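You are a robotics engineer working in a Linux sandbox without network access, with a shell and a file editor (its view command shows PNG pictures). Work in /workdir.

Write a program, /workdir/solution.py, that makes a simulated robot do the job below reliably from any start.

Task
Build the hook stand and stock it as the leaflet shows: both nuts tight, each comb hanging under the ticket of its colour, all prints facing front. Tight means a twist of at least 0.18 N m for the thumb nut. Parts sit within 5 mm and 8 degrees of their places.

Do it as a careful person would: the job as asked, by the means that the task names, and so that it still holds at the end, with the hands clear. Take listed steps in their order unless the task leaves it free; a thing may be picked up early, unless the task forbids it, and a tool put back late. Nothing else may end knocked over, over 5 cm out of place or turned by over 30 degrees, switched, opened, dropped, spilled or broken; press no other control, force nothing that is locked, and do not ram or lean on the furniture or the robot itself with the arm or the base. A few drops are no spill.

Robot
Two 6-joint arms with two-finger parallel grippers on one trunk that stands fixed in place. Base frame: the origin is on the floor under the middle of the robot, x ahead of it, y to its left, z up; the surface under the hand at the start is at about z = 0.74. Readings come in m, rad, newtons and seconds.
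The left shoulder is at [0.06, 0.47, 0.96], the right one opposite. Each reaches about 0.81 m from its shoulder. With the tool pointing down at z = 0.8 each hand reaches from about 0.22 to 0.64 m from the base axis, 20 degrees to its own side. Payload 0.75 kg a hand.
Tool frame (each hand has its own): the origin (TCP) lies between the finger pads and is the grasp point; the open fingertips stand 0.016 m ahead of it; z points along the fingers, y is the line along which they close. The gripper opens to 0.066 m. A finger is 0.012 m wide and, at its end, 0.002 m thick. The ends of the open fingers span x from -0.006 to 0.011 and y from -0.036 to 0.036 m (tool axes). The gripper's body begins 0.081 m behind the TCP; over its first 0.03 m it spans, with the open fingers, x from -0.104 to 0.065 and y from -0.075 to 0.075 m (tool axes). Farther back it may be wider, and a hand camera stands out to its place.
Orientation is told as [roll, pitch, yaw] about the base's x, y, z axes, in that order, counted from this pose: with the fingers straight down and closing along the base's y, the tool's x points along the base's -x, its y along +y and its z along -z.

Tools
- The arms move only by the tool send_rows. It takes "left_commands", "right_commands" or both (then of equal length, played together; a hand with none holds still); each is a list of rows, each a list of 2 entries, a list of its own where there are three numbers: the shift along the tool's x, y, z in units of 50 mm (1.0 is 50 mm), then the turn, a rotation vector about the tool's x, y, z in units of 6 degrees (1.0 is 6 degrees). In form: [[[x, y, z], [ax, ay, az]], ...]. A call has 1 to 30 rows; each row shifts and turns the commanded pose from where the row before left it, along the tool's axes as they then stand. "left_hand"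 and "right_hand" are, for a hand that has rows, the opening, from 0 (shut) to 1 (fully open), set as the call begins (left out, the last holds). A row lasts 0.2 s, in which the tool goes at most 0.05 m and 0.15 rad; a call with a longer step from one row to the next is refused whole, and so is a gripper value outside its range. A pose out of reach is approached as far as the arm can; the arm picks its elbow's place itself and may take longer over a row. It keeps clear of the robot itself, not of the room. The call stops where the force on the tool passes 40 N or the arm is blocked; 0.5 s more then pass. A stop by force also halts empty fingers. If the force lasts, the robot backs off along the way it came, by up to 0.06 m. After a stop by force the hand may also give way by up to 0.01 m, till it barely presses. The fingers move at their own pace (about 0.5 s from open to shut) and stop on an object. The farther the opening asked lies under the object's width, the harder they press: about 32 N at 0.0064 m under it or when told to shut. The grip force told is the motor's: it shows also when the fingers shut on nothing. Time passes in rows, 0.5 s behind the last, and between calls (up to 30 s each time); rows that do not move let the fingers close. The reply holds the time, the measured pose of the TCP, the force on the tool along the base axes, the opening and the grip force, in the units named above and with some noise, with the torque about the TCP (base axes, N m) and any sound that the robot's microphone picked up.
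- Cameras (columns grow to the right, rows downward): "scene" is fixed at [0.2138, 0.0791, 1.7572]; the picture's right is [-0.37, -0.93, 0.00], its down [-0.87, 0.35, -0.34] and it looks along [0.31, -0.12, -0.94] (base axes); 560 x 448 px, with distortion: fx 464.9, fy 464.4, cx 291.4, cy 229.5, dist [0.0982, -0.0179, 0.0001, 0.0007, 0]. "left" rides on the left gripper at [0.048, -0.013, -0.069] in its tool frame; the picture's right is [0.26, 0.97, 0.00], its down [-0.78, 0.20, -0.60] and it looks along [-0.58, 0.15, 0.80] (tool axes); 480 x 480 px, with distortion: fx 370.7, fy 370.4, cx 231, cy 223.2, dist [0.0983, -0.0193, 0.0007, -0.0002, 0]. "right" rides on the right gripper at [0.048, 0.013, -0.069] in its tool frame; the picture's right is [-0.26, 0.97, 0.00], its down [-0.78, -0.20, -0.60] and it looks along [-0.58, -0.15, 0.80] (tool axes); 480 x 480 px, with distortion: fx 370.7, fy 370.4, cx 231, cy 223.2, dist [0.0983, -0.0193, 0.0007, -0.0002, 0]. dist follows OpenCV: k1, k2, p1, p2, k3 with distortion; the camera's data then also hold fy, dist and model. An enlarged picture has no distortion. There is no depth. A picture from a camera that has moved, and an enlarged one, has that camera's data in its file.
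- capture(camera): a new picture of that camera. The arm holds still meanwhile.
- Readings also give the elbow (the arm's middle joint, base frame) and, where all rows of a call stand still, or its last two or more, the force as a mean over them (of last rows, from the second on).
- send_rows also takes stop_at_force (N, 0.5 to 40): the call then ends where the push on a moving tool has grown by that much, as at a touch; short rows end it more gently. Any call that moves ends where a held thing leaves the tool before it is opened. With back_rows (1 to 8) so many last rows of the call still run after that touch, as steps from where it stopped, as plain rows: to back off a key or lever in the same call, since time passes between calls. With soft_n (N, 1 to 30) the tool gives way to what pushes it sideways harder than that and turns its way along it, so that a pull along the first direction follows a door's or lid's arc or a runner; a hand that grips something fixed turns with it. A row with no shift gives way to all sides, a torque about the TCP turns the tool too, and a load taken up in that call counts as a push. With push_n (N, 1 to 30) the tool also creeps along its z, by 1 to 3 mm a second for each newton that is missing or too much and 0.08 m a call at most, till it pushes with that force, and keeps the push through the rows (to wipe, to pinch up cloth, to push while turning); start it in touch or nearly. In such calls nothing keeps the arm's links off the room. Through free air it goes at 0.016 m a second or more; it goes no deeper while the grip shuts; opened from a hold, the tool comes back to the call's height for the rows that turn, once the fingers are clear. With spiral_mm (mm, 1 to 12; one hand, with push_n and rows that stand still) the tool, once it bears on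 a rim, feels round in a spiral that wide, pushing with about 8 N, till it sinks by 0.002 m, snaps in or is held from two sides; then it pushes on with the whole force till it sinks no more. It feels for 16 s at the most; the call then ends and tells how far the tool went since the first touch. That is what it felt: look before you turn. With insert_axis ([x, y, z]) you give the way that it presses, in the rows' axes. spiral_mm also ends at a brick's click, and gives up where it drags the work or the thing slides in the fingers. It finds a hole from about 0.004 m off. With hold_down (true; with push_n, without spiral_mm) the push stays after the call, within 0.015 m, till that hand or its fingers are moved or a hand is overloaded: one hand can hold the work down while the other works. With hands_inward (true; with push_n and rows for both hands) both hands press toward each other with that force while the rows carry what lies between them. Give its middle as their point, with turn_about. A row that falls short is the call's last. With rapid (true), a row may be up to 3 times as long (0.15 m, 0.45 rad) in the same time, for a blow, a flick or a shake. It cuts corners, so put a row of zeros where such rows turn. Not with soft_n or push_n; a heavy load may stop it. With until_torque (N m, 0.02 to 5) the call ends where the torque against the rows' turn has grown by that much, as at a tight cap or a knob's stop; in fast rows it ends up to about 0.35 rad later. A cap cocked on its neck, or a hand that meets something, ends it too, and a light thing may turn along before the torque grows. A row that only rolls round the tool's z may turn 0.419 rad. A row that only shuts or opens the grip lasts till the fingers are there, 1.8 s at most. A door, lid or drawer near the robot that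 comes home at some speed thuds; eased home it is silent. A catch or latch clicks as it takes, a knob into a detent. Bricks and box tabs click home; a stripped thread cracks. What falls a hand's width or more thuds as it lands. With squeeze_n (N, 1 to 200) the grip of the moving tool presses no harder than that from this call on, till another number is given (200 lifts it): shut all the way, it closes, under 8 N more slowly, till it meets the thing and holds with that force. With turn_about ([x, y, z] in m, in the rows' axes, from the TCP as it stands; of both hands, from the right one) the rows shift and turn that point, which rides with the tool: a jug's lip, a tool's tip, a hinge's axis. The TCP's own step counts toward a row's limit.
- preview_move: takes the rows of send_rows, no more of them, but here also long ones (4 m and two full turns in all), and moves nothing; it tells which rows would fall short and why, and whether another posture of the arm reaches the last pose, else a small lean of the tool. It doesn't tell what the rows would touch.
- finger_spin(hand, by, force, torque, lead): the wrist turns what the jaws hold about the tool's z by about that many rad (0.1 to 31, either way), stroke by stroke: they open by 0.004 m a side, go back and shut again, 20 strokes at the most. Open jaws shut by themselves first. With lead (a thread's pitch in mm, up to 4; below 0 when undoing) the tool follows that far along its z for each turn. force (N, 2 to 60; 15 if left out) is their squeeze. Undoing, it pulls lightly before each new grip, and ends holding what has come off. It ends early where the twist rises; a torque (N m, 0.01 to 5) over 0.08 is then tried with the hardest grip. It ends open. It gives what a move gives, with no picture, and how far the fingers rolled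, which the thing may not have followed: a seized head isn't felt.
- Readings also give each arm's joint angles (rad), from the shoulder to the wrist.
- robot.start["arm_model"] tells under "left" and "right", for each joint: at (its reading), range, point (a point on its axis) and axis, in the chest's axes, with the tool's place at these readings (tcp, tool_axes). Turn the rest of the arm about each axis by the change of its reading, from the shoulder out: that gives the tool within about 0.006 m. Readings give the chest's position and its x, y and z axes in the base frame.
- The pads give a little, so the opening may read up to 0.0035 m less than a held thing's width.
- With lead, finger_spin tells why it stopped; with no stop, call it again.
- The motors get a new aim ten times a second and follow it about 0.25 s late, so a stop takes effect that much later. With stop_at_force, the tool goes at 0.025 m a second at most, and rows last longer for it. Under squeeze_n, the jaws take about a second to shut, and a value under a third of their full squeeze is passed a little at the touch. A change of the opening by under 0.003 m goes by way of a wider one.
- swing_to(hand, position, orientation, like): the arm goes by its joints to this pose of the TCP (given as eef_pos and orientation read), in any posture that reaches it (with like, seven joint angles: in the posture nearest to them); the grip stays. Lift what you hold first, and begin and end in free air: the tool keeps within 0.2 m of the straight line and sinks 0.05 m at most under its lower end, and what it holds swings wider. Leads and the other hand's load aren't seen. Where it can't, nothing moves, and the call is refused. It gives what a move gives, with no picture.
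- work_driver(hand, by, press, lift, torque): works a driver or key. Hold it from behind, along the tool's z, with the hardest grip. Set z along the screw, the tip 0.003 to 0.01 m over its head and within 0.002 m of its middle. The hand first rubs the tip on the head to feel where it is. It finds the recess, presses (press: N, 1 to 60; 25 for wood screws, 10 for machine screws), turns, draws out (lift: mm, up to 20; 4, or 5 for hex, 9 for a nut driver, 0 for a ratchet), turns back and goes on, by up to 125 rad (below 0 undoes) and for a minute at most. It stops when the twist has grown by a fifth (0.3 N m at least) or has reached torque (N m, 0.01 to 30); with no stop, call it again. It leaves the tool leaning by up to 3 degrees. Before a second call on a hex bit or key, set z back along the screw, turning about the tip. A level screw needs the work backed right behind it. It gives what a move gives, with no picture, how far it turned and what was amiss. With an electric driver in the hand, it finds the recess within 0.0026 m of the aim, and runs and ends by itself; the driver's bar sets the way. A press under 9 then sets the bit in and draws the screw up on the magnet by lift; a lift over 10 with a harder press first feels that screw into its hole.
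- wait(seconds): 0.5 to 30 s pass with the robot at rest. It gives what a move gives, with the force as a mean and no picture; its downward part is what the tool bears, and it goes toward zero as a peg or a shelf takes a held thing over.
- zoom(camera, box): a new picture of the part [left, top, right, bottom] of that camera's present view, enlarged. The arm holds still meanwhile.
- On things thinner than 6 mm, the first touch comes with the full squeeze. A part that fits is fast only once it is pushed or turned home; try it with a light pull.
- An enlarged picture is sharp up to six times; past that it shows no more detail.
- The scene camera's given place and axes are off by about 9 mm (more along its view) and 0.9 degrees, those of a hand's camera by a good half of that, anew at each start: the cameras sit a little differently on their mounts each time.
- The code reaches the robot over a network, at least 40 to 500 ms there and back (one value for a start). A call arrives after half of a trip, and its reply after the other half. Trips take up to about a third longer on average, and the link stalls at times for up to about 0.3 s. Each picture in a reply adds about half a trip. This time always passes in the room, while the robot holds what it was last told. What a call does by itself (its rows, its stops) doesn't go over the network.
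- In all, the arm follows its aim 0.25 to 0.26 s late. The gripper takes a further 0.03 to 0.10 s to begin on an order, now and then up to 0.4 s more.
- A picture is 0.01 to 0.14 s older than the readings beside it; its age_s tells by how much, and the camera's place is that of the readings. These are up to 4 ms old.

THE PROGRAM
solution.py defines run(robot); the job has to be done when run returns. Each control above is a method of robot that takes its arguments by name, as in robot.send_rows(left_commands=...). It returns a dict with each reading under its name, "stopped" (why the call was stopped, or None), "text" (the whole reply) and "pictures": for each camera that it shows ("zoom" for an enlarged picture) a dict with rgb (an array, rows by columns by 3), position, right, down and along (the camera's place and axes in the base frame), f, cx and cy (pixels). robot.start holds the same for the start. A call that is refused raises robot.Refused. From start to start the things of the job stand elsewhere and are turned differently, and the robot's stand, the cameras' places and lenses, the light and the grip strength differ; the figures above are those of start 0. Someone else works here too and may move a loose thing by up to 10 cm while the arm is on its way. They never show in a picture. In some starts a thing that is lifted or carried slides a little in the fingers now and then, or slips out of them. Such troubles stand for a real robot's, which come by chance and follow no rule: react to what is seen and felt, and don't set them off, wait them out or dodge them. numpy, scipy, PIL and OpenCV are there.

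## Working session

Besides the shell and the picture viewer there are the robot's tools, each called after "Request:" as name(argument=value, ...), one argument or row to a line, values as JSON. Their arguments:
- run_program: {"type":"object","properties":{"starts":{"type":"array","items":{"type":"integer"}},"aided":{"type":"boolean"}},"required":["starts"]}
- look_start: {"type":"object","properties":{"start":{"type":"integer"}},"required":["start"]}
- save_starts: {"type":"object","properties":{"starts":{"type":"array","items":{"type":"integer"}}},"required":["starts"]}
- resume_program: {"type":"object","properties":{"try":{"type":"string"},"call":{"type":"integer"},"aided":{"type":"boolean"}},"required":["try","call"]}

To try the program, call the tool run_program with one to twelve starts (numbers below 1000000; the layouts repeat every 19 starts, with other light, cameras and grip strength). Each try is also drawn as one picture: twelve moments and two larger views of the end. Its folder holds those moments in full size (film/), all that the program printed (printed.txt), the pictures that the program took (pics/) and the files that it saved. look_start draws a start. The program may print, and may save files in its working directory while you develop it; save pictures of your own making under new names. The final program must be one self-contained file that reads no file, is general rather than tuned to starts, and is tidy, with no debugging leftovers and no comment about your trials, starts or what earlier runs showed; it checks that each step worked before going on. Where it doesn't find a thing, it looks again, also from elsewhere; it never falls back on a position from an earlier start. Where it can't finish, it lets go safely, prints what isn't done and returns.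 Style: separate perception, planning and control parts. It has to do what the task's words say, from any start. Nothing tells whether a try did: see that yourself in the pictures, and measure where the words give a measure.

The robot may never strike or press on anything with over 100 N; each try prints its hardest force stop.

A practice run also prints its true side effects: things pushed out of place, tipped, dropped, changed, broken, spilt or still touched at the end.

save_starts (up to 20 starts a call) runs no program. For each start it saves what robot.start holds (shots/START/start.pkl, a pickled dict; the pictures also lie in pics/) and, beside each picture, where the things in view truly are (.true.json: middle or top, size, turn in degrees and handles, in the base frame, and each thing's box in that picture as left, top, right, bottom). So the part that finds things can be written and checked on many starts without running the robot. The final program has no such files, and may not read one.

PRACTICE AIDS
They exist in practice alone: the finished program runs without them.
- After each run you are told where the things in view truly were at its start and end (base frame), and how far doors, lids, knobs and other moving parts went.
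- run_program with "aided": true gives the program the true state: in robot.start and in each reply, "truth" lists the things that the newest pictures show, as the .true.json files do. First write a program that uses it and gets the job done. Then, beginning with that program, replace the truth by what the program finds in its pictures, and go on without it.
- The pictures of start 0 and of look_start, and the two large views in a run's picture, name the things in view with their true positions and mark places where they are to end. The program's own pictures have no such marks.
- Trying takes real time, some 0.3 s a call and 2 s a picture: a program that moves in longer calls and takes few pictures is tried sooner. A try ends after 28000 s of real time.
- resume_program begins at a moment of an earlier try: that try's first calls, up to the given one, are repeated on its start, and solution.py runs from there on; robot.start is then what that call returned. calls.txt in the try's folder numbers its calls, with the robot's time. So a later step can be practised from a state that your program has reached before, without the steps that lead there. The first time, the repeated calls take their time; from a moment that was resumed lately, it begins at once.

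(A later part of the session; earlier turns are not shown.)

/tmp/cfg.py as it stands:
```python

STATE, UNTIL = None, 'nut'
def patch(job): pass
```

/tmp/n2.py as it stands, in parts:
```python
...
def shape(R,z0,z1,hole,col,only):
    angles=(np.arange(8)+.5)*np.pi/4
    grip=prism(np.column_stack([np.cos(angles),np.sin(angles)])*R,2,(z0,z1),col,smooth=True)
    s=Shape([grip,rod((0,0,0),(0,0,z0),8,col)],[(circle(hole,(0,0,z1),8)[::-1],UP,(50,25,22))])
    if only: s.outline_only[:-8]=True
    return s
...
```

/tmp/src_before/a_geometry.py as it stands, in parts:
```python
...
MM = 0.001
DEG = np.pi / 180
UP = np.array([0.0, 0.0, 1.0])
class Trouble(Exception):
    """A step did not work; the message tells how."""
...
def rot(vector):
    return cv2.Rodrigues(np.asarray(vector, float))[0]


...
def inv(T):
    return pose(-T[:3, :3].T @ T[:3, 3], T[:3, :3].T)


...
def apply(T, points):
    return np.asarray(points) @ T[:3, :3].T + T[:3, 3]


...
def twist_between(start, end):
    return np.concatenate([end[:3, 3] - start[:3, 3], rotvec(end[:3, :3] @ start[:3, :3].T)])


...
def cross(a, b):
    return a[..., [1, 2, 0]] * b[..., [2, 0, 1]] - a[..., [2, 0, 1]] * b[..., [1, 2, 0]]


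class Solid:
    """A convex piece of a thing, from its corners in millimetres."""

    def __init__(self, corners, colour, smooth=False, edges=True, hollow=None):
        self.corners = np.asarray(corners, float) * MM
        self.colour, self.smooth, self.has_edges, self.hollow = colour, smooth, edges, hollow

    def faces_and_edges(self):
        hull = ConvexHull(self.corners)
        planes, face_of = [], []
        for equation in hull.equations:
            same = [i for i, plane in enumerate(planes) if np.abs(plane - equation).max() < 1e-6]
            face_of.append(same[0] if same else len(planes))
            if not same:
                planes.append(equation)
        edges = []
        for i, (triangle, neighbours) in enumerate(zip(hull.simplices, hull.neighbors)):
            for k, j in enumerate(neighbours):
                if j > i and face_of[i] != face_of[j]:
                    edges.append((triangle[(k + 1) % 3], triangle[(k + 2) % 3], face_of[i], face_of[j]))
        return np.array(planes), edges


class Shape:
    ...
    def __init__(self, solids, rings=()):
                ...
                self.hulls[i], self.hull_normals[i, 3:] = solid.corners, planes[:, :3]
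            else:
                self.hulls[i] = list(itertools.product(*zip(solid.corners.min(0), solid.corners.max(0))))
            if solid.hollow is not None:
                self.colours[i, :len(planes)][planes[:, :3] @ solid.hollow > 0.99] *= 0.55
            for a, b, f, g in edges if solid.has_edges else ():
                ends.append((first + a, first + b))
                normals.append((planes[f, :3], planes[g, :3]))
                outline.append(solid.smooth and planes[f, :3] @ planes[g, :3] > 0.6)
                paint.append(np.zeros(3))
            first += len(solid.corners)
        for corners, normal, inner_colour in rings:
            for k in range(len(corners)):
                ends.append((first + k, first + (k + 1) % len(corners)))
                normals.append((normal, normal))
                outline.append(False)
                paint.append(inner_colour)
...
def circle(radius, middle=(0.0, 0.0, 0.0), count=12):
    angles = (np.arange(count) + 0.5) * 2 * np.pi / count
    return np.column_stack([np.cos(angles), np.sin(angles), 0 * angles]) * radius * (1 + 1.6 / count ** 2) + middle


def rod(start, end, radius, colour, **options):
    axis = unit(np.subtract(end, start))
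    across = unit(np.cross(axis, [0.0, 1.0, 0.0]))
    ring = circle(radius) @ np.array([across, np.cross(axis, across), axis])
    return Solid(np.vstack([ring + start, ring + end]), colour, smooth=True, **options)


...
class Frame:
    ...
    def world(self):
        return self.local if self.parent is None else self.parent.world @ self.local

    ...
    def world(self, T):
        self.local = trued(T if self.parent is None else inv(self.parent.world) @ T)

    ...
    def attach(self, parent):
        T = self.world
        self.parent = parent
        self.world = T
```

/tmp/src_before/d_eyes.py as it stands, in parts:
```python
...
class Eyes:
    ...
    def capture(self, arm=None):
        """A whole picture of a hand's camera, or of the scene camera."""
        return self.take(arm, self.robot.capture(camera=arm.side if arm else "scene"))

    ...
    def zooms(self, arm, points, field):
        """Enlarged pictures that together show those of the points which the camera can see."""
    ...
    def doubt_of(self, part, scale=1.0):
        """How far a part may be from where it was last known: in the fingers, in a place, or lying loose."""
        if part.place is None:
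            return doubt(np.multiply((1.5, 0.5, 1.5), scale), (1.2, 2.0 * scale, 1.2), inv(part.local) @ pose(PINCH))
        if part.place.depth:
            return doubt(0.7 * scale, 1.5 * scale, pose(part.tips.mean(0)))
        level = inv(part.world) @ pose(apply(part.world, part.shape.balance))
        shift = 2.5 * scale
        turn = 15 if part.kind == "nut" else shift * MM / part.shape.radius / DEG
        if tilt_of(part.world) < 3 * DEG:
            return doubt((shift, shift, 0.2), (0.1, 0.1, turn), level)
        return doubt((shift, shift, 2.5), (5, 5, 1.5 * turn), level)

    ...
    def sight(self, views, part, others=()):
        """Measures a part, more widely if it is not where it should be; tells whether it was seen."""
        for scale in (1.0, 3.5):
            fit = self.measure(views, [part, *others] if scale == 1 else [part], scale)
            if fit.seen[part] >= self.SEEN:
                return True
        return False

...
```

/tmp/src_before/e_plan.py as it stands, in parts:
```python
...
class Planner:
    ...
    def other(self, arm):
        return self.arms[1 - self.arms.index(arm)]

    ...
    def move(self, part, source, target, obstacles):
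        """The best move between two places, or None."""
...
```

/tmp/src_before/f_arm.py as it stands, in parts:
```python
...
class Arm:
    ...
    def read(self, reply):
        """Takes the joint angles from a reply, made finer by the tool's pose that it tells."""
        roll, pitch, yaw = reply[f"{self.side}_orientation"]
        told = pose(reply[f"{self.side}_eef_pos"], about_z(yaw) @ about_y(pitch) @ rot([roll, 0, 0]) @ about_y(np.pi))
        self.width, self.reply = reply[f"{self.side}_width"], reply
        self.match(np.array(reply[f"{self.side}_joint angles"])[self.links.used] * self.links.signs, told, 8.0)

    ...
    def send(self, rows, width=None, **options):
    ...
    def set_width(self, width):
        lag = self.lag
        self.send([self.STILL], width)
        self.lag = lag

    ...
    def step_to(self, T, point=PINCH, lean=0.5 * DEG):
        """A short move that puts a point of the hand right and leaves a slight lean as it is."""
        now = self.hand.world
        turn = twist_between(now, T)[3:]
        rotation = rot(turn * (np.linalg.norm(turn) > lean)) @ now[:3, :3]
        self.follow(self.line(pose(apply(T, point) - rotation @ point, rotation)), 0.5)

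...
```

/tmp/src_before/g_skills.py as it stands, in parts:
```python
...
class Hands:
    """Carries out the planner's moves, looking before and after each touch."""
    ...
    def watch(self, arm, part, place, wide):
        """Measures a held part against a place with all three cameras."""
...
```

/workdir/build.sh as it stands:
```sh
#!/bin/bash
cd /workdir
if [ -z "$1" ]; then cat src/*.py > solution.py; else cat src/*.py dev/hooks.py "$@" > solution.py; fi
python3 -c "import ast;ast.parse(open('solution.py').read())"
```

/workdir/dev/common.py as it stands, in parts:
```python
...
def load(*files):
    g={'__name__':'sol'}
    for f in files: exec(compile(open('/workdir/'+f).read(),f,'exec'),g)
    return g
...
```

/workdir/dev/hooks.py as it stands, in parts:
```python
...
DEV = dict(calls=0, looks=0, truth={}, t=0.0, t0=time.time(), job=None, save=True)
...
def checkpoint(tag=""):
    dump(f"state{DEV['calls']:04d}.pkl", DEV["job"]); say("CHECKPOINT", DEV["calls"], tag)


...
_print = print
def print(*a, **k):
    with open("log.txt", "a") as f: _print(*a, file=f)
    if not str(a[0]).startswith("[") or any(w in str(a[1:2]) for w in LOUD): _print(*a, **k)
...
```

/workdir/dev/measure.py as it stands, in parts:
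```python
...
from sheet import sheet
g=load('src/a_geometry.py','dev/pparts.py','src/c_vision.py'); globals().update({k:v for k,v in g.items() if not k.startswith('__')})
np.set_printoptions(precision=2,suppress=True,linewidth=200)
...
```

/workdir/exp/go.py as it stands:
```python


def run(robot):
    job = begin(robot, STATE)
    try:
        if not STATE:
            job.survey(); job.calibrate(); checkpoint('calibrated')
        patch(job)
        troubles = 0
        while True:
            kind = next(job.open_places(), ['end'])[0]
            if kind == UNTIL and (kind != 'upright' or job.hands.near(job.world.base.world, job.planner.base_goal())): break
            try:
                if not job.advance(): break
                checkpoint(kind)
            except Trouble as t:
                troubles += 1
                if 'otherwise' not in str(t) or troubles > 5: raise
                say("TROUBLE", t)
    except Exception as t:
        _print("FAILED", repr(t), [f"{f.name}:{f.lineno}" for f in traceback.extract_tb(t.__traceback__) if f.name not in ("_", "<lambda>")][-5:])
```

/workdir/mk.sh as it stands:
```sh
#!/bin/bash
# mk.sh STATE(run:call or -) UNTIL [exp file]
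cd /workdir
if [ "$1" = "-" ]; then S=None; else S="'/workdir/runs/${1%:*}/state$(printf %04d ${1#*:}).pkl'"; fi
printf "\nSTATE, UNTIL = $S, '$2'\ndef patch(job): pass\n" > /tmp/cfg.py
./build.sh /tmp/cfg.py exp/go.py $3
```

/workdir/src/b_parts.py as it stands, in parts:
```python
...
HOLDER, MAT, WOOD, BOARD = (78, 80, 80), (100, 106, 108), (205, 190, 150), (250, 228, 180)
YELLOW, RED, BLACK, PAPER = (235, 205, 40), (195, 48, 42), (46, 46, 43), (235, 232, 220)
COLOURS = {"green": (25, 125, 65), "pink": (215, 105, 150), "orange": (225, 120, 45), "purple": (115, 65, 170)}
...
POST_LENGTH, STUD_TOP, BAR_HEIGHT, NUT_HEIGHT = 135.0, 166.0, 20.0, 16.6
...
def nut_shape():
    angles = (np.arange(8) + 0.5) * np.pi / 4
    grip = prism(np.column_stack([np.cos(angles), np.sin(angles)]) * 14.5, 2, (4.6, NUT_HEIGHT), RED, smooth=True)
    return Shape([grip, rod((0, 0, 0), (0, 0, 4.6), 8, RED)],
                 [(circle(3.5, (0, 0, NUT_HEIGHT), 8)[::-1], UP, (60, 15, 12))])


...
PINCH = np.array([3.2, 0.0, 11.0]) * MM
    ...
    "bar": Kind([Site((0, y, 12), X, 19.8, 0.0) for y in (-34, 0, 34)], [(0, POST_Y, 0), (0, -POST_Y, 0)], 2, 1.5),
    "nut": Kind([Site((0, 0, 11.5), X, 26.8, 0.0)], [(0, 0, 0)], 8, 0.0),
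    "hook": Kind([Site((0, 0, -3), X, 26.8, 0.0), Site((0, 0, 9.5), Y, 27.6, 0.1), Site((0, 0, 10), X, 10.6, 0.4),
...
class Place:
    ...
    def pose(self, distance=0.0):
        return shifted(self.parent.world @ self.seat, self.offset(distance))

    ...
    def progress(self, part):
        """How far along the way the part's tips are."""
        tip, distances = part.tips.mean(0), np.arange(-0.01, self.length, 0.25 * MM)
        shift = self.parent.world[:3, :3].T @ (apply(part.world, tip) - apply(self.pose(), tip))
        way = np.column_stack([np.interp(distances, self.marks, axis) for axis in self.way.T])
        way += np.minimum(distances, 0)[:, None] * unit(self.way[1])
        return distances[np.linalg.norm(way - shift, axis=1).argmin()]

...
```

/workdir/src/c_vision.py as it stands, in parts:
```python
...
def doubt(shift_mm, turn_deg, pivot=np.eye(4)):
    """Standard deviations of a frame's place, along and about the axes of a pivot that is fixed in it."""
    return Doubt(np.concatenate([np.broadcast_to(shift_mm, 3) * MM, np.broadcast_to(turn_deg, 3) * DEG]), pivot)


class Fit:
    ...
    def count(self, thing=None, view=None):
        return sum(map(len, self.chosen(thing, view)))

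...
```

```bash
cd /workdir && python3 - <<'E'
def sub(p,a,b):
    s=open(p).read(); assert s.count(a)==1,(p,a,s.count(a)); open(p,'w').write(s.replace(a,b))
sub('src/a_geometry.py','''    """A convex piece of a thing, from its corners in millimetres."""

    def __init__(self, corners, colour, smooth=False,''','''    """A convex piece of a thing, from its corners in millimetres; edges blunter than smooth show only as outline."""

    def __init__(self, corners, colour, smooth=0.0,''')
sub('src/a_geometry.py','solid.smooth and planes[f, :3] @ planes[g, :3] > 0.6','planes[f, :3] @ planes[g, :3] > np.cos(solid.smooth)')
sub('src/a_geometry.py','colour, smooth=True, **options)','colour, smooth=50 * DEG, **options)')
sub('src/b_parts.py','(4.6, NUT_HEIGHT), RED, smooth=True)','(4.6, NUT_HEIGHT), RED, smooth=np.pi)')
sub('src/b_parts.py','(circle(3.5, (0, 0, NUT_HEIGHT), 8)[::-1], UP, (60, 15, 12))','(circle(3.2, (0, 0, NUT_HEIGHT), 8)[::-1], UP, (50, 25, 22))')
sub('src/b_parts.py','(195, 48, 42)','(160, 40, 36)')
sub('src/b_parts.py','X, 26.8, 0.0)], [(0, 0, 0)], 8, 0.0)','X, 27.5, 0.0)], [(0, 0, 0)], 8, 0.0)')
sub('src/d_eyes.py','''        if part.place is None:
            return doubt(np.multiply((1.5, 0.5, 1.5), scale), (1.2, 2.0 * scale, 1.2), inv(part.local) @ pose(PINCH))
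        if part.place.depth:
            return doubt(0.7 * scale, 1.5 * scale, pose(part.tips.mean(0)))
''','''        spin = np.array([0, 0, 15 * (part.kind == "nut")])
        if part.place is None:
            turn = spin + (1.2, 2.0 * scale, 1.2)
            return doubt(np.multiply((1.5, 0.5, 1.5), scale), turn, inv(part.local) @ pose(PINCH))
        if part.place.depth:
            return doubt(0.7 * scale, spin + 1.5 * scale, pose(part.tips.mean(0)))
''')
sub('src/d_eyes.py','''        turn = 15 if part.kind == "nut" else shift * MM / part.shape.radius / DEG
''','''        turn = spin[2] or shift * MM / part.shape.radius / DEG
''')
E
cat > /tmp/sub.py <<'E'
def sub(p,a,b):
    p='/workdir/'+p; s=open(p).read(); assert s.count(a)==1,(p,a,s.count(a)); open(p,'w').write(s.replace(a,b))
def between(p,a,b,new):
    p='/workdir/'+p; s=open(p).read(); assert s.count(a)==1,(p,a,s.count(a)); i=s.index(a); j=s.index(b,i) if b else len(s); open(p,'w').write(s[:i]+new+s[j:])
E
cp /tmp/sub.py dev/sub.py
cat > exp/nut1.py <<'E'

def patch(job):
    def release(self, move):
        arm, part, place = move.arm, move.part, move.place
        DEV["move"] = move
        job.move = move
        checkpoint("on stud")
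        self.watch(arm, part, place, False)
        for k in range(4):
            h = arm.hand.world
            r = arm.robot.finger_spin(hand=arm.side, by=12.0, force=15, torque=0.3, lead=1.0)
            _print(r["text"][:1500] if k == 0 else "|".join(l for l in r["text"].splitlines() if not l.startswith(("left_", "right_", "chest")))); _print(list(r))
            arm.read(r); arm.command = arm.joints + arm.lead + arm.lag
            _print("moved", twist_between(h, arm.hand.world) * U, "w", arm.width, arm.joints)
            if part.place is None:
                part.attach(place.parent); part.place = place; arm.held = None
            self.eyes.sight(self.eyes.zooms(self.planner.other(arm), [part.world[:3, 3]], 0.1) + [self.eyes.capture(arm)], part)
            _print("s", place.progress(part) * 1e3, DEV["fit"].seen[part])
        raise Trouble("end")
    Hands.release = release
E
./mk.sh 018_start0:422 hook exp/nut1.py
```

```text
(no output)
```

Request:
resume_program(
  try="018_start0",
  call=422,
  aided=true,
)

```text
start 0: the program ran to its end; ended at 860 s after 52 calls; force stops 0; side effects: hooks nut is still touched; picture: runs/019_start0/film.png
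truly, at the start (base frame, m): hook stand base middle [0.577, -0.004, 0.762], turned -97.0 degrees; upright middle [0.655, 0.245, 0.829], turned -90.0 degrees; upright middle [0.655, 0.305, 0.829], turned -90.0 degrees; dotted back panel middle [0.52, 0.38, 0.812], turned 0.0 degrees; hook bar middle [0.438, -0.027, 0.751], turned -88.0 degrees; display hook middle [0.434, -0.233, 0.779], turned -90.0 degrees; green comb middle [0.647, -0.335, 0.801], turned -90.0 degrees; green ticket middle [0.465, 0.24, 0.766], turned -90.0 degrees; display hook middle [0.434, -0.285, 0.779], turned -90.0 degrees; pink comb middle [0.567, -0.255, 0.801], turned -90.0 degrees; pink ticket middle [0.545, 0.24, 0.766], turned -90.0 degrees; display hook middle [0.434, -0.337, 0.779], turned -90.0 degrees; orange comb middle [0.647, -0.255, 0.801], turned -90.0 degrees; orange ticket middle [0.465, 0.31, 0.766], turned -90.0 degrees; display hook middle [0.434, -0.389, 0.779], turned -90.0 degrees; purple comb middle [0.567, -0.335, 0.801], turned -90.0 degrees
truly, at the end (base frame, m): hook stand base middle [0.386, 0.004, 0.762], turned -90.0 degrees; upright middle [0.43, -0.146, 0.837], turned -180.0 degrees; upright middle [0.427, 0.154, 0.837], turned 179.0 degrees; dotted back panel middle [0.43, 0.004, 0.82], turned -90.0 degrees; hook bar middle [0.429, 0.004, 0.901], turned -89.0 degrees; display hook middle [0.434, -0.233, 0.779], turned -90.0 degrees; green comb middle [0.647, -0.335, 0.801], turned -90.0 degrees; green ticket middle [0.465, 0.24, 0.766], turned -90.0 degrees; display hook middle [0.434, -0.285, 0.779], turned -90.0 degrees; pink comb middle [0.567, -0.255, 0.801], turned -90.0 degrees; pink ticket middle [0.545, 0.24, 0.766], turned -90.0 degrees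; display hook middle [0.434, -0.337, 0.779], turned -90.0 degrees; orange comb middle [0.647, -0.255, 0.801], turned -90.0 degrees; orange ticket middle [0.465, 0.31, 0.766], turned -90.0 degrees; display hook middle [0.434, -0.389, 0.779], turned -90.0 degrees; purple comb middle [0.567, -0.335, 0.801], turned -90.0 degrees
dth', 'left_gripper_force', 'left_joint angles', 'left_elbow', 'right_eef_pos', 'right_orientation', 'right_ft_force', 'right_wrist_torque', 'right_width', 'right_gripper_force', 'right_joint angles', 'right_elbow', 'chest position', 'chest axes', 'fingers rolled', 'strokes', 'truth', 'pictures']
moved [-1.  -1.6  4.9 -0.4 -3.1 79.1] w 0.0274 [-0.7  0.5  1.2  0.1  1.5  2.5]
s 5.500000000000013 0.5638210106056274
time_s: 775.7|fingers rolled: 6.021|strokes: 6
['stopped', 'text', 'time_s', 'left_eef_pos', 'left_orientation', 'left_ft_force', 'left_mean force', 'left_wrist_torque', 'left_width', 'left_gripper_force', 'left_joint angles', 'left_elbow', 'right_eef_pos', 'right_orientation', 'right_ft_force', 'right_mean force', 'right_wrist_torque', 'right_width', 'right_gripper_force', 'right_joint angles', 'right_elbow', 'chest position', 'chest axes', 'fingers rolled', 'strokes', 'truth', 'pictures']
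moved [  0.3   0.6  -7.6   0.6  -0.1 -10.3] w 0.0658 [-0.7  0.5  1.2  0.1  1.4  2.7]
s 4.250000000000012 0.6991689783561008
[469 809s 649r] STOPPED finger_spin the arm has no room for the strokes
time_s: 809.3|fingers rolled: 0.576|strokes: 3|stopped: the arm has no room for the strokes
['stopped', 'text', 'time_s', 'left_eef_pos', 'left_orientation', 'left_ft_force', 'left_wrist_torque', 'left_width', 'left_gripper_force', 'left_joint angles', 'left_elbow', 'right_eef_pos', 'right_orientation', 'right_ft_force', 'right_wrist_torque', 'right_width', 'right_gripper_force', 'right_joint angles', 'right_elbow', 'chest position', 'chest axes', 'fingers rolled', 'strokes', 'truth', 'pictures']
moved [-0.9 -0.6  2.2  0.2  0.1 -0.3] w 0.0267 [-0.7  0.5  1.2  0.1  1.4  2.7]
s 4.500000000000012 0.508039193210668
[472 860s 698r] STOPPED finger_spin the arm has no room for the strokes
time_s: 859.5|fingers rolled: 3.159|strokes: 5|stopped: the arm has no room for the strokes
['stopped', 'text', 'time_s', 'left_eef_pos', 'left_orientation', 'left_ft_force', 'left_wrist_torque', 'left_width', 'left_gripper_force', 'left_joint angles', 'left_elbow', 'right_eef_pos', 'right_orientation', 'right_ft_force', 'right_wrist_torque', 'right_width', 'right_gripper_force', 'right_joint angles', 'right_elbow', 'chest position', 'chest axes', 'fingers rolled', 'strokes', 'truth', 'pictures']
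moved [-0.9 -0.8  0.8 -0.  -0.2  0.7] w 0.0265 [-0.7  0.5  1.2  0.1  1.4  2.7]
s 4.500000000000012 0.6054111322603547
FAILED Trouble('end') ['run:2474', 'advance:2275', 'carry:2183', 'release:2500']
```

```bash
cd /workdir && cut -c1-330 runs/019_start0/log.txt | grep -v "^\['stopped" | head -90; cat runs/019_start0/printed.txt | head -40 | cut -c1-300; python3 -c "
import pickle;s=pickle.load(open('shots/0/start.pkl','rb'));print(s['arm_model']['left']['range'])"
```

```text
[422 573s 410r]  route nut None 1.4s
[422 573s 411r]  route nut 0.68 0.2s
[422 573s 411r] CARRY nut left cost 0.68 width 28 open [45.5 45.5] from [421.7 261.8 745.9  90.6   0. ] to [422.  151.5 909.3   1.2   0.5] depth 11 z [  0.  -0. -10.] [  0.1  -0.  -10. ] xz 0.0 strain 0.00 0.00
[422 573s 411r]   path left 2 0.5s
[426 587s 426r]  look1 x1.0 000_left:0.71/413 001_zoom:0.59/363 | nut:0.67/61 | left hand [-0.3 -0.   0.1 -0.  -0.  -0.1]; nut [ 0.7 -0.  -0.   0.  -0.  -0.7]; base [ 0.7 -0.5 -0.1 -0.1 -0.  -0. ] 0.7s
[428 591s 428r]    step err [ 2.2 -1.1  0.8] 0.6d lag [ 3.  -2.1  4.7 12.   1.  -6.7] F [ 2.1 -1.5  4.7] 
[429 592s 429r]    step err [ 0.   0.9 -1.5] 0.4d lag [ 3.9 -6.   5.4  4.3  0.9  0.5] F [-0.5  0.   2.5] 
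[431 592s 433r]  look2 x1.0 002_left:0.58/436 003_zoom:0.61/368 | nut:0.54/68 | left hand [ 1.1  0.7  0.6 -0.   0.1  0.1]; nut [ 0.3  0.6 -0.   0.  -0.   0.9]; base [-0.1 -0.   0.  -0.1 -0.  -0. ] 0.7s
[432 594s 435r]    step err [ 0.4 -0.4  1.4] 0.2d lag [ 3.4 -4.4  8.8  6.4 -4.8 -5.2] F [ 2.7 -0.8  4.1] 
[433 595s 435r]    step err [-0.1 -0.7 -0. ] 0.3d lag [ 3.7 -3.1  6.1 10.1  1.  -5.8] F [ 2.2 -1.1  4.5] 
[434 596s 436r]    step err [-0.7 -0.7  0.1] 0.3d lag [ 5.7 -2.8  6.3 11.2 -1.1 -4.4] F [ 2.3 -2.6  3.3] 
[435 597s 437r]   width 0.0 -> 27.1 force 31.7
[436 598s 439r]   path left 2 0.3s
[439 613s 454r]   lookout [-181.3  -65.9  240.8] 0.6s
[439 613s 454r]   path right 2 0.1s
[445 618s 466r]  look3 x1.0 004_zoom:0.47/359 005_zoom:0.76/639 006_right:0.80/803 007_left:0.81/477 | nut:0.83/94 upright:0.64/85 | left hand [ 0.4  1.3  1.1 -0.2  0.1 -0.1]; right hand [ 1.4  0.8  0.4  0.   0.  -0.2]; nut [ 0.3  0.2 -0.8 -0.1  2.  -0.2]; upright [ 0.   0.6 -0.   0.2  0.3  0.2]; base [-0.4  0.2  0.3  0.  -0.  -
[445 618s 466r]   watch: s 30.5 off [-1.2  0.  -0.1] turn 2.4 spread [7.  3.1 7.3 6.3 7.1 9.2]
[446 622s 469r]    step err [-1.1 -0.1 -0.3] 0.4d lag [ -0.1   3.3 -14.2   5.1   9.3   1. ] F [-11.8  10.8  -3.1] s 23.8 off [-1.4 -0.1 -0.1]
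[447 622s 470r]    step err [-0.4  0.1  0. ] 0.3d lag [ 1.2 -0.8 -7.6  3.   0.3  1.7] F [-4.6  4.4  1.1] s 19.5 off [-0.8  0.1 -0. ]
[448 623s 471r]    step err [ 1.  -1.2  1.7] 0.3d lag [ 2.1 -0.1 -2.8  2.3  1.2  2.6] F [-0.5 -0.4  4.1] s 18.3 off [ 0.7 -1.2 -0. ]
[449 625s 472r]    step err [ 0.1 -0.1  0.3] 0.3d lag [ 2.2 -0.4 -1.1  2.2 -0.1  2.2] F [ 9.6 -8.6  2.6] s 14.8 off [ 0.3 -0.5  0.1]
[452 625s 478r]  look4 x1.0 008_zoom:0.51/308 009_zoom:0.69/526 010_left:0.78/503 | nut:0.72/76 upright:0.71/56 | left hand [-0.1 -0.1  0.  -0.  -0.   0. ]; right hand [-0.7  0.6  0.2 -0.  -0.1  0. ]; nut [ 0.3 -0.1 -0.2  0.3  0.6  0.7]; upright [ 0.1  0.1 -0.1 -0.2 -0.1 -0. ]; base [-0.2 -0.3  0.1 -0.  -0.  -0. ] 1.4s
[452 625s 478r]   watch: s 14.5 off [ 0.8 -1.2 -0.1] turn 0.6 spread [ 6.8  4.   7.6  6.8  7.3 10. ]
[453 628s 480r]    step err [-0.1  0.4 -1.5] 0.0d lag [ 1.3 -0.  -6.6  2.8  5.2  1.1] F [-9.2  8.4 -1.5] s 12.0 off [0.2 0.1 0. ]
[454 629s 482r]    step err [0.1 0.1 0.4] 0.2d lag [ 1.   2.4 -9.3  2.8  8.1  1.1] F [ 2.1 -2.6  4.4] s 9.5 off [ 0.2  0.1 -0.1]
[455 630s 483r]    step err [ 0.3 -0.5  0.4] 0.3d lag [ 0.2  0.6 -4.7  5.5  5.4  0.2] F [ 1.5 -1.6  6.7] s 6.8 off [ 0.4 -0.5  0.1]
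[456 631s 484r]    step err [ 0.8 -0.5  3.1] 0.2d lag [ 0.7  2.2  3.1  3.5 -0.4  0.6] F [ 5.8 -5.5 13.2] s 7.0 off [ 1.3 -1.  -0. ]
[457 632s 485r]    step err [ 0.7 -0.8  2.9] 0.4d lag [ 0.7  5.3  7.6  4.2 -1.5  0.3] F [ 8.  -6.8 17.6] s 6.8 off [ 2.1 -1.8  0.1]
[458 633s 486r]    step err [ 0.4 -0.2  3. ] 0.5d lag [ 0.6 12.2  6.2  4.2  1.2  2.2] F [ 6.7 -7.  18.6] s 6.8 off [ 2.5 -2.2  0. ]
[459 634s 487r] CHECKPOINT 459 on stud
[462 634s 493r]  look5 x1.0 011_zoom:0.70/296 012_zoom:0.79/460 013_left:0.78/519 | nut:0.75/72 upright:0.76/56 | left hand [-0.2 -0.1 -0.2  0.   0.  -0. ]; right hand [-0.5 -0.3  0.4  0.   0.  -0.1]; nut [ 0.3  0.  -0.5 -0.7  1.2 -0. ]; upright [ 0.1 -0.1 -0.1  0.5  0.2 -0.1]; base [0.2 0.1 0.1 0.  0.  0. ] 1.5s
[462 634s 493r]   watch: s 6.8 off [ 1.3 -0.6  0. ] turn 2.6 spread [ 6.7  3.8  7.6  6.8  7.3 10.2]
[463 681s 532r] STOPPED finger_spin the arm has no room for the strokes
[463 681s 532r] finger_spin {'hand': 'left', 'by': 12.0, 'force': 15, 'torque': 0.3, 'lead': 1.0} fingers rolled: 5.585|strokes: 5|stopped: the arm has no room for the strokes
[465 681s 536r]  look6 x1.0 014_zoom:0.62/480 015_left:0.61/696 | nut:0.09/129 | left hand [ 0.2  1.  -1.1 -0.1  0.2  0.1]; right hand [ 1.  -0.8  1.3  0.   0.2  0.2]; base [ 0.5  0.2 -0.   0.  -0.1  0.1] 1.2s
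[465 681s 537r]  look7 x3.5 014_zoom:0.66/472 015_left:0.65/682 | nut:0.56/128 | left hand [ 0.4 -0.1  0.2  0.   0.1  0.1]; right hand [ 0.6 -0.5  0.6  0.1  0.1  0. ]; nut [-0.4 -1.  -6.2 -0.2 -3.6 10.2]; base [ 0.2 -0.1  0.  -0.  -0.   0. ] 1.0s
[466 776s 616r] finger_spin {'hand': 'left', 'by': 12.0, 'force': 15, 'torque': 0.3, 'lead': 1.0} fingers rolled: 6.021|strokes: 6
[468 776s 620r]  look8 x1.0 016_zoom:0.74/537 017_left:0.58/635 | nut:0.39/153 | left hand [ 0.2 -0.2  0.3  0.   0.   0.1]; right hand [ 0.6 -0.8 -0.6  0.1  0.   0. ]; base [ 0.3 -0.2  0.1 -0.   0.   0. ] 1.1s
[468 776s 621r]  look9 x3.5 016_zoom:0.76/534 017_left:0.63/628 | nut:0.70/147 | left hand [ 0.3 -0.3  0.1  0.1  0.1  0. ]; right hand [ 0.2 -0.1 -0.   0.   0.   0. ]; nut [ -0.2   0.2  -1.3  -1.6   1.9 -16.6]; base [ 0.2 -0.   0.1  0.   0.   0. ] 0.9s
[469 809s 649r] STOPPED finger_spin the arm has no room for the strokes
[469 809s 649r] finger_spin {'hand': 'left', 'by': 12.0, 'force': 15, 'torque': 0.3, 'lead': 1.0} fingers rolled: 0.576|strokes: 3|stopped: the arm has no room for the strokes
[471 809s 653r]  look10 x1.0 018_zoom:0.66/557 019_left:0.60/641 | nut:0.51/125 | left hand [ 0.3  0.2  0.1 -0.1  0.  -0.1]; right hand [ 0.3 -0.1  0.4  0.   0.1 -0. ]; nut [ 0.4  0.1  0.2 -0.  -1.1 10. ]; base [-0.1  0.1  0.   0.   0.  -0.1] 0.9s
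[472 860s 698r] STOPPED finger_spin the arm has no room for the strokes
[472 860s 698r] finger_spin {'hand': 'left', 'by': 12.0, 'force': 15, 'torque': 0.3, 'lead': 1.0} fingers rolled: 3.159|strokes: 5|stopped: the arm has no room for the strokes
[474 860s 702r]  look11 x1.0 020_zoom:0.53/550 021_left:0.59/614 | nut:0.61/118 | left hand [ 0.4 -0.3  0.2  0.1  0.   0. ]; right hand [-0.5 -0.2 -0.4  0.  -0.1 -0. ]; nut [-0.   0.4 -0.  -0.2  0.1  2.2]; base [ 0.1 -0.1  0.1  0.   0.1 -0. ] 0.8s
[463 681s 532r] STOPPED finger_spin the arm has no room for the strokes
time_s: 681.2
left_eef_pos: [0.4305, 0.1561, 0.9401]
left_orientation: [-0.101, 0.0, 3.006]
left_ft_force: [1.6, -2.1, 0.3]
left_wrist_torque: [-0.08, 0.1, 0.08]
left_width: 0.0274
left_gripper_force: 15.8
left_joint angles: [0.738, 0.522, 0.0, 1.223, -0.084, 1.454, -2.529]
left_elbow: [0.2086, 0.3359, 1.192]
right_eef_pos: [0.2901, 0.1041, 1.0853]
right_orientation: [0.845, 0.253, -0.593]
right_ft_force: [0.5, 2.4, 0.0]
right_wrist_torque: [0.01, 0.03, -0.01]
right_width: 0.0658
right_gripper_force: 0.1
right_joint angles: [1.187, 0.375, 0.0, 1.208, 0.012, 0.686, 1.887]
right_elbow: [0.1229, -0.3188, 1.2181]
chest position: [0.0, -0.0001, 0.96]
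chest axes: [[1.0, 0.0, 0.0], [0.0, 1.0, 0.0], [0.0, 0.0, 1.0]]
fingers rolled: 5.585
strokes: 5
stopped: the arm has no room for the strokes
['stopped', 'text', 'time_s', 'left_eef_pos', 'left_orientation', 'left_ft_force', 'left_wrist_torque', 'left_width', 'left_gripper_force', 'left_joint angles', 'left_elbow', 'right_eef_pos', 'right_orientation', 'right_ft_force', 'right_wrist_torque', 'right_width', 'right_gripper_force', 'right_jo
moved [-1.  -1.6  4.9 -0.4 -3.1 79.1] w 0.0274 [-0.7  0.5  1.2  0.1  1.5  2.5]
s 5.500000000000013 0.5638210106056274
time_s: 775.7|fingers rolled: 6.021|strokes: 6
['stopped', 'text', 'time_s', 'left_eef_pos', 'left_orientation', 'left_ft_force', 'left_mean force', 'left_wrist_torque', 'left_width', 'left_gripper_force', 'left_joint angles', 'left_elbow', 'right_eef_pos', 'right_orientation', 'right_ft_force', 'right_mean force', 'right_wrist_torque', 'right_w
moved [  0.3   0.6  -7.6   0.6  -0.1 -10.3] w 0.0658 [-0.7  0.5  1.2  0.1  1.4  2.7]
s 4.250000000000012 0.6991689783561008
[469 809s 649r] STOPPED finger_spin the arm has no room for the strokes
time_s: 809.3|fingers rolled: 0.576|strokes: 3|stopped: the arm has no room for the strokes
['stopped', 'text', 'time_s', 'left_eef_pos', 'left_orientation', 'left_ft_force', 'left_wrist_torque', 'left_width', 'left_gripper_force', 'left_joint angles', 'left_elbow', 'right_eef_pos', 'right_orientation', 'right_ft_force', 'right_wrist_torque', 'right_width', 'right_gripper_force', 'right_jo
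moved [-0.9 -0.6  2.2  0.2  0.1 -0.3] w 0.0267 [-0.7  0.5  1.2  0.1  1.4  2.7]
s 4.500000000000012 0.508039193210668
[472 860s 698r] STOPPED finger_spin the arm has no room for the strokes
time_s: 859.5|fingers rolled: 3.159|strokes: 5|stopped: the arm has no room for the strokes
['stopped', 'text', 'time_s', 'left_eef_pos', 'left_orientation', 'left_ft_force', 'left_wrist_torque', 'left_width', 'left_gripper_force', 'left_joint angles', 'left_elbow', 'right_eef_pos', 'right_orientation', 'right_ft_force', 'right_wrist_torque', 'right_width', 'right_gripper_force', 'right_jo
moved [-0.9 -0.8  0.8 -0.  -0.2  0.7] w 0.0265 [-0.7  0.5  1.2  0.1  1.4  2.7]
s 4.500000000000012 0.6054111322603547
[[-3.05433, 3.05433], [-1.81514, 1.22173], [0.0, 0.0], [0.03491, 3.10669], [-3.05433, 3.05433], [-1.8326, 2.19911], [-3.05433, 3.05433]]
```

```bash
cd /workdir && sed -n '455,464p' runs/019_start0/calls.txt | cut -c1-200; cat > exp/nut2.py <<'E'

def patch(job):
    move = job.move; self = job.hands
    arm, part, place = move.arm, move.part, move.place
    robot = arm.robot
    def roll(angle, step, **options):
        n = int(abs(angle) / step) + 1
        rows = [[[0, 0, 0], [0, 0, angle / n / (6 * DEG)]]] * n
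        j, h = arm.joints.copy(), arm.hand.world
        r = robot.send_rows(**{f"{arm.side}_commands": rows}, **options); arm.read(r)
        if r["stopped"]: arm.command = arm.joints + arm.lag + arm.lead
        else: arm.command[5] += angle
        _print(f"roll {angle:.2f}", options, "t", r["time_s"], "went", np.round(arm.joints[5] - j[5], 3).item(), "lag", round((arm.command - arm.joints)[5], 3), "d", twist_between(h, arm.hand.world)[:3] * 1e3, "T", r[arm.side + "_wrist_torque"], "F", r[arm.side + "_ft_force"], "w", arm.width, r[arm.side + "_gripper_force"], r["stopped"])
        return r
    def look():
        self.eyes.sight(self.eyes.zooms(self.planner.other(arm), [part.world[:3, 3]], 0.1) + [self.eyes.capture(arm)], part)
        _print("s", place.progress(part) * 1e3, DEV["fit"].seen[part])
    r = roll(2.7 - arm.joints[5], 0.25, until_torque=0.15)
    part.attach(place.parent); part.place = place; arm.held = None
    part.world = place.pose(6 * MM)
    for k in range(10):
        arm.set_width(0.040)
        roll(-2.7 - arm.joints[5], 0.41)
        look()
        s = place.progress(part)
        arm.step_to(pose(apply(place.pose(s), [0, 0, 0.0115 - PINCH[2]]), rot(np.cross(arm.hand.world[:3, 2], -place.pose()[:3, 2])) @ arm.hand.world[:3, :3]), PINCH * UP)
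        arm.send([arm.STILL], 0.0, squeeze_n=12)
        r = roll(5.4, 0.3, until_torque=0.12)
        if r["stopped"]:
            checkpoint("seated")
            arm.set_width(0.040); roll(0 - arm.joints[5], 0.41); look()
            arm.send([arm.STILL], 0.0, squeeze_n=200)
            for i in range(12):
                r = roll(0.03, 0.05)
                if abs(r[arm.side + "_wrist_torque"][2]) > 0.45: break
            arm.set_width(0.040); look()
            break
    raise Trouble("end")
E
./mk.sh 019_start0:459 hook exp/nut2.py
```

```text
455 630.1 s send_rows
456 631.0 s send_rows
457 632.0 s send_rows
458 632.9 s send_rows
459 634.0 s send_rows
460 634.4 s zoom
461 634.8 s zoom
462 635.1 s capture
463 681.2 s finger_spin
464 681.4 s zoom
```

Request:
resume_program(
  try="019_start0",
  call=459,
  aided=true,
)

```text
start 0: the program ran to its end; ended at 672 s after 28 calls; force stops 0; side effects: hooks nut is still touched; hooks bar is still touched; picture: runs/020_start0/film.png
truly, at the start (base frame, m): hook stand base middle [0.577, -0.004, 0.762], turned -97.0 degrees; upright middle [0.655, 0.245, 0.829], turned -90.0 degrees; upright middle [0.655, 0.305, 0.829], turned -90.0 degrees; dotted back panel middle [0.52, 0.38, 0.812], turned 0.0 degrees; hook bar middle [0.438, -0.027, 0.751], turned -88.0 degrees; display hook middle [0.434, -0.233, 0.779], turned -90.0 degrees; green comb middle [0.647, -0.335, 0.801], turned -90.0 degrees; green ticket middle [0.465, 0.24, 0.766], turned -90.0 degrees; display hook middle [0.434, -0.285, 0.779], turned -90.0 degrees; pink comb middle [0.567, -0.255, 0.801], turned -90.0 degrees; pink ticket middle [0.545, 0.24, 0.766], turned -90.0 degrees; display hook middle [0.434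, -0.337, 0.779], turned -90.0 degrees; orange comb middle [0.647, -0.255, 0.801], turned -90.0 degrees; orange ticket middle [0.465, 0.31, 0.766], turned -90.0 degrees; display hook middle [0.434, -0.389, 0.779], turned -90.0 degrees; purple comb middle [0.567, -0.335, 0.801], turned -90.0 degrees
truly, at the end (base frame, m): hook stand base middle [0.374, 0.009, 0.762], turned -85.0 degrees; upright middle [0.428, -0.136, 0.837], turned -175.0 degrees; upright middle [0.4, 0.164, 0.838], turned -175.0 degrees; dotted back panel middle [0.413, 0.012, 0.82], turned -85.0 degrees; hook bar middle [0.41, 0.016, 0.901], turned -84.0 degrees; display hook middle [0.434, -0.233, 0.779], turned -90.0 degrees; green comb middle [0.647, -0.335, 0.801], turned -90.0 degrees; green ticket middle [0.465, 0.24, 0.766], turned -90.0 degrees; display hook middle [0.434, -0.285, 0.779], turned -90.0 degrees; pink comb middle [0.567, -0.255, 0.801], turned -90.0 degrees; pink ticket middle [0.545, 0.24, 0.766], turned -90.0 degrees; display hook middle [0.434, -0.337, 0.779], turned -90.0 degrees; orange comb middle [0.647, -0.255, 0.801], turned -90.0 degrees; orange ticket middle [0.465, 0.31, 0.766], turned -90.0 degrees; display hook middle [0.434, -0.389, 0.779], turned -90.0 degrees; purple comb middle [0.567, -0.335, 0.801], turned -90.0 degrees
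roll 5.07 {'until_torque': 0.15} t 640.0 went 5.063 lag 0.012 d [-0.  -2.7 -2.3] T [-0.45, -0.24, 0.02] F [-2.1, -0.4, 2.7] w 0.0273 31.7 None
roll -5.40 {} t 644.9 went -5.39 lag -0.008 d [-0.4  2.5 -1.7] T [-0.01, 0.0, -0.03] F [-7.8, 7.4, -0.2] w 0.0402 0.1 None
s 6.500000000000014 0.49480804074433044
[467 651s 74r] STOPPED send_rows stopped in row 4 (left hand): the torque grew by the amount asked; the commanded pose is now the measured one
roll 5.40 {'until_torque': 0.12} t 651.4 went 0.595 lag -0.007 d [ 1.6  2.  -0.7] T [0.19, 0.18, 0.02] F [4.7, -2.9, 2.2] w 0.0247 0.2 stopped in row 4 (left hand): the torque grew by the amount asked; the commanded pose is now the measured one
roll 2.07 {} t 655.0 went 2.053 lag 0.026 d [ 6.2 -1.7  5.1] T [-0.12, 0.01, 0.31] F [7.7, -3.6, 3.4] w 0.04 0.0 None
s 6.500000000000014 0.06169679516365027
roll 0.03 {} t 659.5 went 0.031 lag 0.003 d [-1.   0.2 -0.5] T [0.22, 0.27, 0.08] F [9.1, -9.5, 5.1] w 0.0 24.7 None
roll 0.03 {} t 660.4 went 0.024 lag 0.01 d [-0.6 -0.4 -0.3] T [0.03, 0.01, 0.08] F [3.2, -4.6, 3.1] w 0.0 24.7 None
roll 0.03 {} t 661.4 went 0.029 lag 0.011 d [-0.4 -0.3 -0.1] T [0.13, 0.07, 0.09] F [6.8, -7.2, 4.0] w 0.0 25.0 None
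roll 0.03 {} t 662.3 went 0.03 lag 0.011 d [-0.4 -0.4  0. ] T [0.19, 0.12, 0.11] F [6.2, -6.9, 3.3] w 0.0 25.2 None
roll 0.03 {} t 663.3 went 0.029 lag 0.012 d [-0.4 -0.3 -0. ] T [0.26, 0.2, 0.11] F [6.9, -9.8, 5.1] w 0.0 24.6 None
roll 0.03 {} t 664.2 went 0.031 lag 0.011 d [-0.5 -0.7 -0. ] T [0.14, -0.03, 0.1] F [1.2, -5.7, 0.2] w 0.0 24.9 None
roll 0.03 {} t 665.2 went 0.031 lag 0.01 d [-0.4 -0.5  0.1] T [0.37, 0.22, 0.15] F [4.9, -7.8, 2.7] w 0.0 24.6 None
roll 0.03 {} t 666.1 went 0.026 lag 0.014 d [-0.8 -0.3 -0. ] T [0.06, 0.19, 0.19] F [3.0, -6.0, 1.9] w 0.0 24.9 None
roll 0.03 {} t 667.0 went 0.031 lag 0.014 d [-0.4 -0.6  0.2] T [-0.15, -0.13, 0.2] F [-4.8, -0.1, -2.4] w 0.0 24.5 None
roll 0.03 {} t 668.0 went 0.027 lag 0.017 d [ 0.1 -0.3  0.3] T [-0.07, -0.08, 0.15] F [-4.3, 0.1, -2.8] w 0.0 25.1 None
roll 0.03 {} t 668.9 went 0.032 lag 0.015 d [-0.3 -0.5  0.2] T [-0.02, -0.12, 0.19] F [-2.5, -2.1, -2.4] w 0.0 25.5 None
roll 0.03 {} t 669.9 went 0.029 lag 0.016 d [-0.4 -0.7 -0.1] T [0.34, 0.19, 0.25] F [0.8, -6.6, 1.0] w 0.0 24.8 None
s 6.500000000000014 0.06409253997666825
FAILED Trouble('end') ['run:2468', 'patch:2519']
```

```bash
cd /workdir && sed -i 's/0.0115 - PINCH\[2\]/0.0115 + PINCH[2]/' exp/nut2.py && ./mk.sh 019_start0:459 hook exp/nut2.py
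```

```text
(no output)
```

Request:
resume_program(
  try="019_start0",
  call=459,
  aided=true,
)

```text
start 0: the program ran to its end; ended at 755 s after 68 calls; force stops 0; side effects: none; picture: runs/021_start0/film.png
truly, at the start (base frame, m): hook stand base middle [0.577, -0.004, 0.762], turned -97.0 degrees; upright middle [0.655, 0.245, 0.829], turned -90.0 degrees; upright middle [0.655, 0.305, 0.829], turned -90.0 degrees; dotted back panel middle [0.52, 0.38, 0.812], turned 0.0 degrees; hook bar middle [0.438, -0.027, 0.751], turned -88.0 degrees; display hook middle [0.434, -0.233, 0.779], turned -90.0 degrees; green comb middle [0.647, -0.335, 0.801], turned -90.0 degrees; green ticket middle [0.465, 0.24, 0.766], turned -90.0 degrees; display hook middle [0.434, -0.285, 0.779], turned -90.0 degrees; pink comb middle [0.567, -0.255, 0.801], turned -90.0 degrees; pink ticket middle [0.545, 0.24, 0.766], turned -90.0 degrees; display hook middle [0.434, -0.337, 0.779], turned -90.0 degrees; orange comb middle [0.647, -0.255, 0.801], turned -90.0 degrees; orange ticket middle [0.465, 0.31, 0.766], turned -90.0 degrees; display hook middle [0.434, -0.389, 0.779], turned -90.0 degrees; purple comb middle [0.567, -0.335, 0.801], turned -90.0 degrees
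truly, at the end (base frame, m): hook stand base middle [0.386, 0.004, 0.762], turned -90.0 degrees; upright middle [0.43, -0.146, 0.837], turned -180.0 degrees; upright middle [0.428, 0.154, 0.837], turned 179.0 degrees; dotted back panel middle [0.43, 0.004, 0.82], turned -90.0 degrees; hook bar middle [0.429, 0.005, 0.9], turned -90.0 degrees; display hook middle [0.434, -0.233, 0.779], turned -90.0 degrees; green comb middle [0.647, -0.335, 0.801], turned -90.0 degrees; green ticket middle [0.465, 0.24, 0.766], turned -90.0 degrees; display hook middle [0.434, -0.285, 0.779], turned -90.0 degrees; pink comb middle [0.567, -0.255, 0.801], turned -90.0 degrees; pink ticket middle [0.545, 0.24, 0.766], turned -90.0 degrees; display hook middle [0.434, -0.337, 0.779], turned -90.0 degrees; orange comb middle [0.647, -0.255, 0.801], turned -90.0 degrees; orange ticket middle [0.465, 0.31, 0.766], turned -90.0 degrees; display hook middle [0.434, -0.389, 0.779], turned -90.0 degrees; purple comb middle [0.567, -0.335, 0.801], turned -90.0 degrees
5, -0.02] F [0.0, 0.3, 1.9] w 0.0403 0.0 None
s 3.500000000000012 0.7395535393238252
roll 5.40 {'until_torque': 0.12} t 711.6 went 5.392 lag 0.014 d [-1.9  0.4 -1.1] T [0.24, 0.2, 0.06] F [10.4, -8.9, -0.4] w 0.0272 9.6 None
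roll -5.39 {} t 717.1 went -5.372 lag -0.003 d [ 0.8 -0.9  1.7] T [-0.03, -0.08, 0.0] F [6.8, -6.4, -1.7] w 0.0401 0.0 None
s 2.750000000000011 0.7735676729617335
roll 5.40 {'until_torque': 0.12} t 726.5 went 5.388 lag 0.02 d [-1.7 -0.6 -0.8] T [-0.2, -0.07, 0.03] F [-3.7, 2.5, -0.2] w 0.0276 9.7 None
roll -5.41 {} t 731.2 went -5.391 lag -0.004 d [1.8 0.8 2.3] T [0.08, 0.05, 0.05] F [3.7, -3.1, -2.3] w 0.0396 0.0 None
s 2.0000000000000107 0.7751402331056798
[509 738s 126r] STOPPED send_rows stopped in row 5 (left hand): the torque grew by the amount asked; the commanded pose is now the measured one
roll 5.40 {'until_torque': 0.12} t 738.1 went 1.028 lag 0.007 d [-1.5 -0.3 -1.6] T [0.1, 0.17, -0.18] F [2.8, -3.0, 1.7] w 0.0259 8.7 stopped in row 5 (left hand): the torque grew by the amount asked; the commanded pose is now the measured one
roll 1.68 {} t 741.0 went 1.666 lag 0.027 d [-0.3  0.4  0.1] T [-0.13, -0.22, -0.01] F [-3.5, 2.0, -2.6] w 0.0398 0.0 None
s 1.2500000000000098 0.7332956142478877
roll 0.03 {} t 744.8 went 0.009 lag 0.04 d [ 0. -0.  0.] T [0.06, 0.3, 0.27] F [3.6, -1.8, 2.5] w 0.0255 32.4 None
roll 0.03 {} t 745.7 went 0.025 lag 0.045 d [0.  0.1 0. ] T [0.08, 0.33, 0.35] F [3.8, -2.4, 3.1] w 0.0255 32.1 None
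roll 0.03 {} t 746.6 went 0.03 lag 0.046 d [-0. -0. -0.] T [0.08, 0.42, 0.31] F [5.2, -5.4, 5.3] w 0.0255 31.8 None
roll 0.03 {} t 747.6 went 0.034 lag 0.042 d [0.1 0.1 0. ] T [0.06, 0.39, 0.34] F [0.1, -0.2, 1.1] w 0.0255 31.6 None
roll 0.03 {} t 748.5 went 0.03 lag 0.042 d [-0. -0. -0.] T [0.04, 0.34, 0.35] F [0.8, -1.1, 1.9] w 0.0255 32.3 None
roll 0.03 {} t 749.5 went 0.029 lag 0.043 d [0.1 0.1 0.1] T [0.06, 0.44, 0.41] F [0.6, -0.7, 3.0] w 0.0255 31.9 None
roll 0.03 {} t 750.4 went 0.024 lag 0.05 d [-0.1 -0.  -0.1] T [0.11, 0.57, 0.4] F [6.6, -4.4, 6.1] w 0.0255 32.0 None
roll 0.03 {} t 751.4 went 0.028 lag 0.051 d [-0.   0.1 -0. ] T [0.19, 0.36, 0.4] F [0.1, -0.9, 0.6] w 0.0255 32.0 None
roll 0.03 {} t 752.3 went 0.034 lag 0.048 d [ 0. -0. -0.] T [-0.19, -0.14, 0.4] F [-4.2, 3.1, 0.8] w 0.0255 32.2 None
roll 0.03 {} t 753.3 went 0.025 lag 0.053 d [ 0.  -0.   0.1] T [-0.2, -0.25, 0.46] F [-4.6, 4.1, 0.6] w 0.0255 31.9 None
s 1.50000000000001 0.5452377631096983
FAILED Trouble('end') ['run:2468', 'patch:2519']
```

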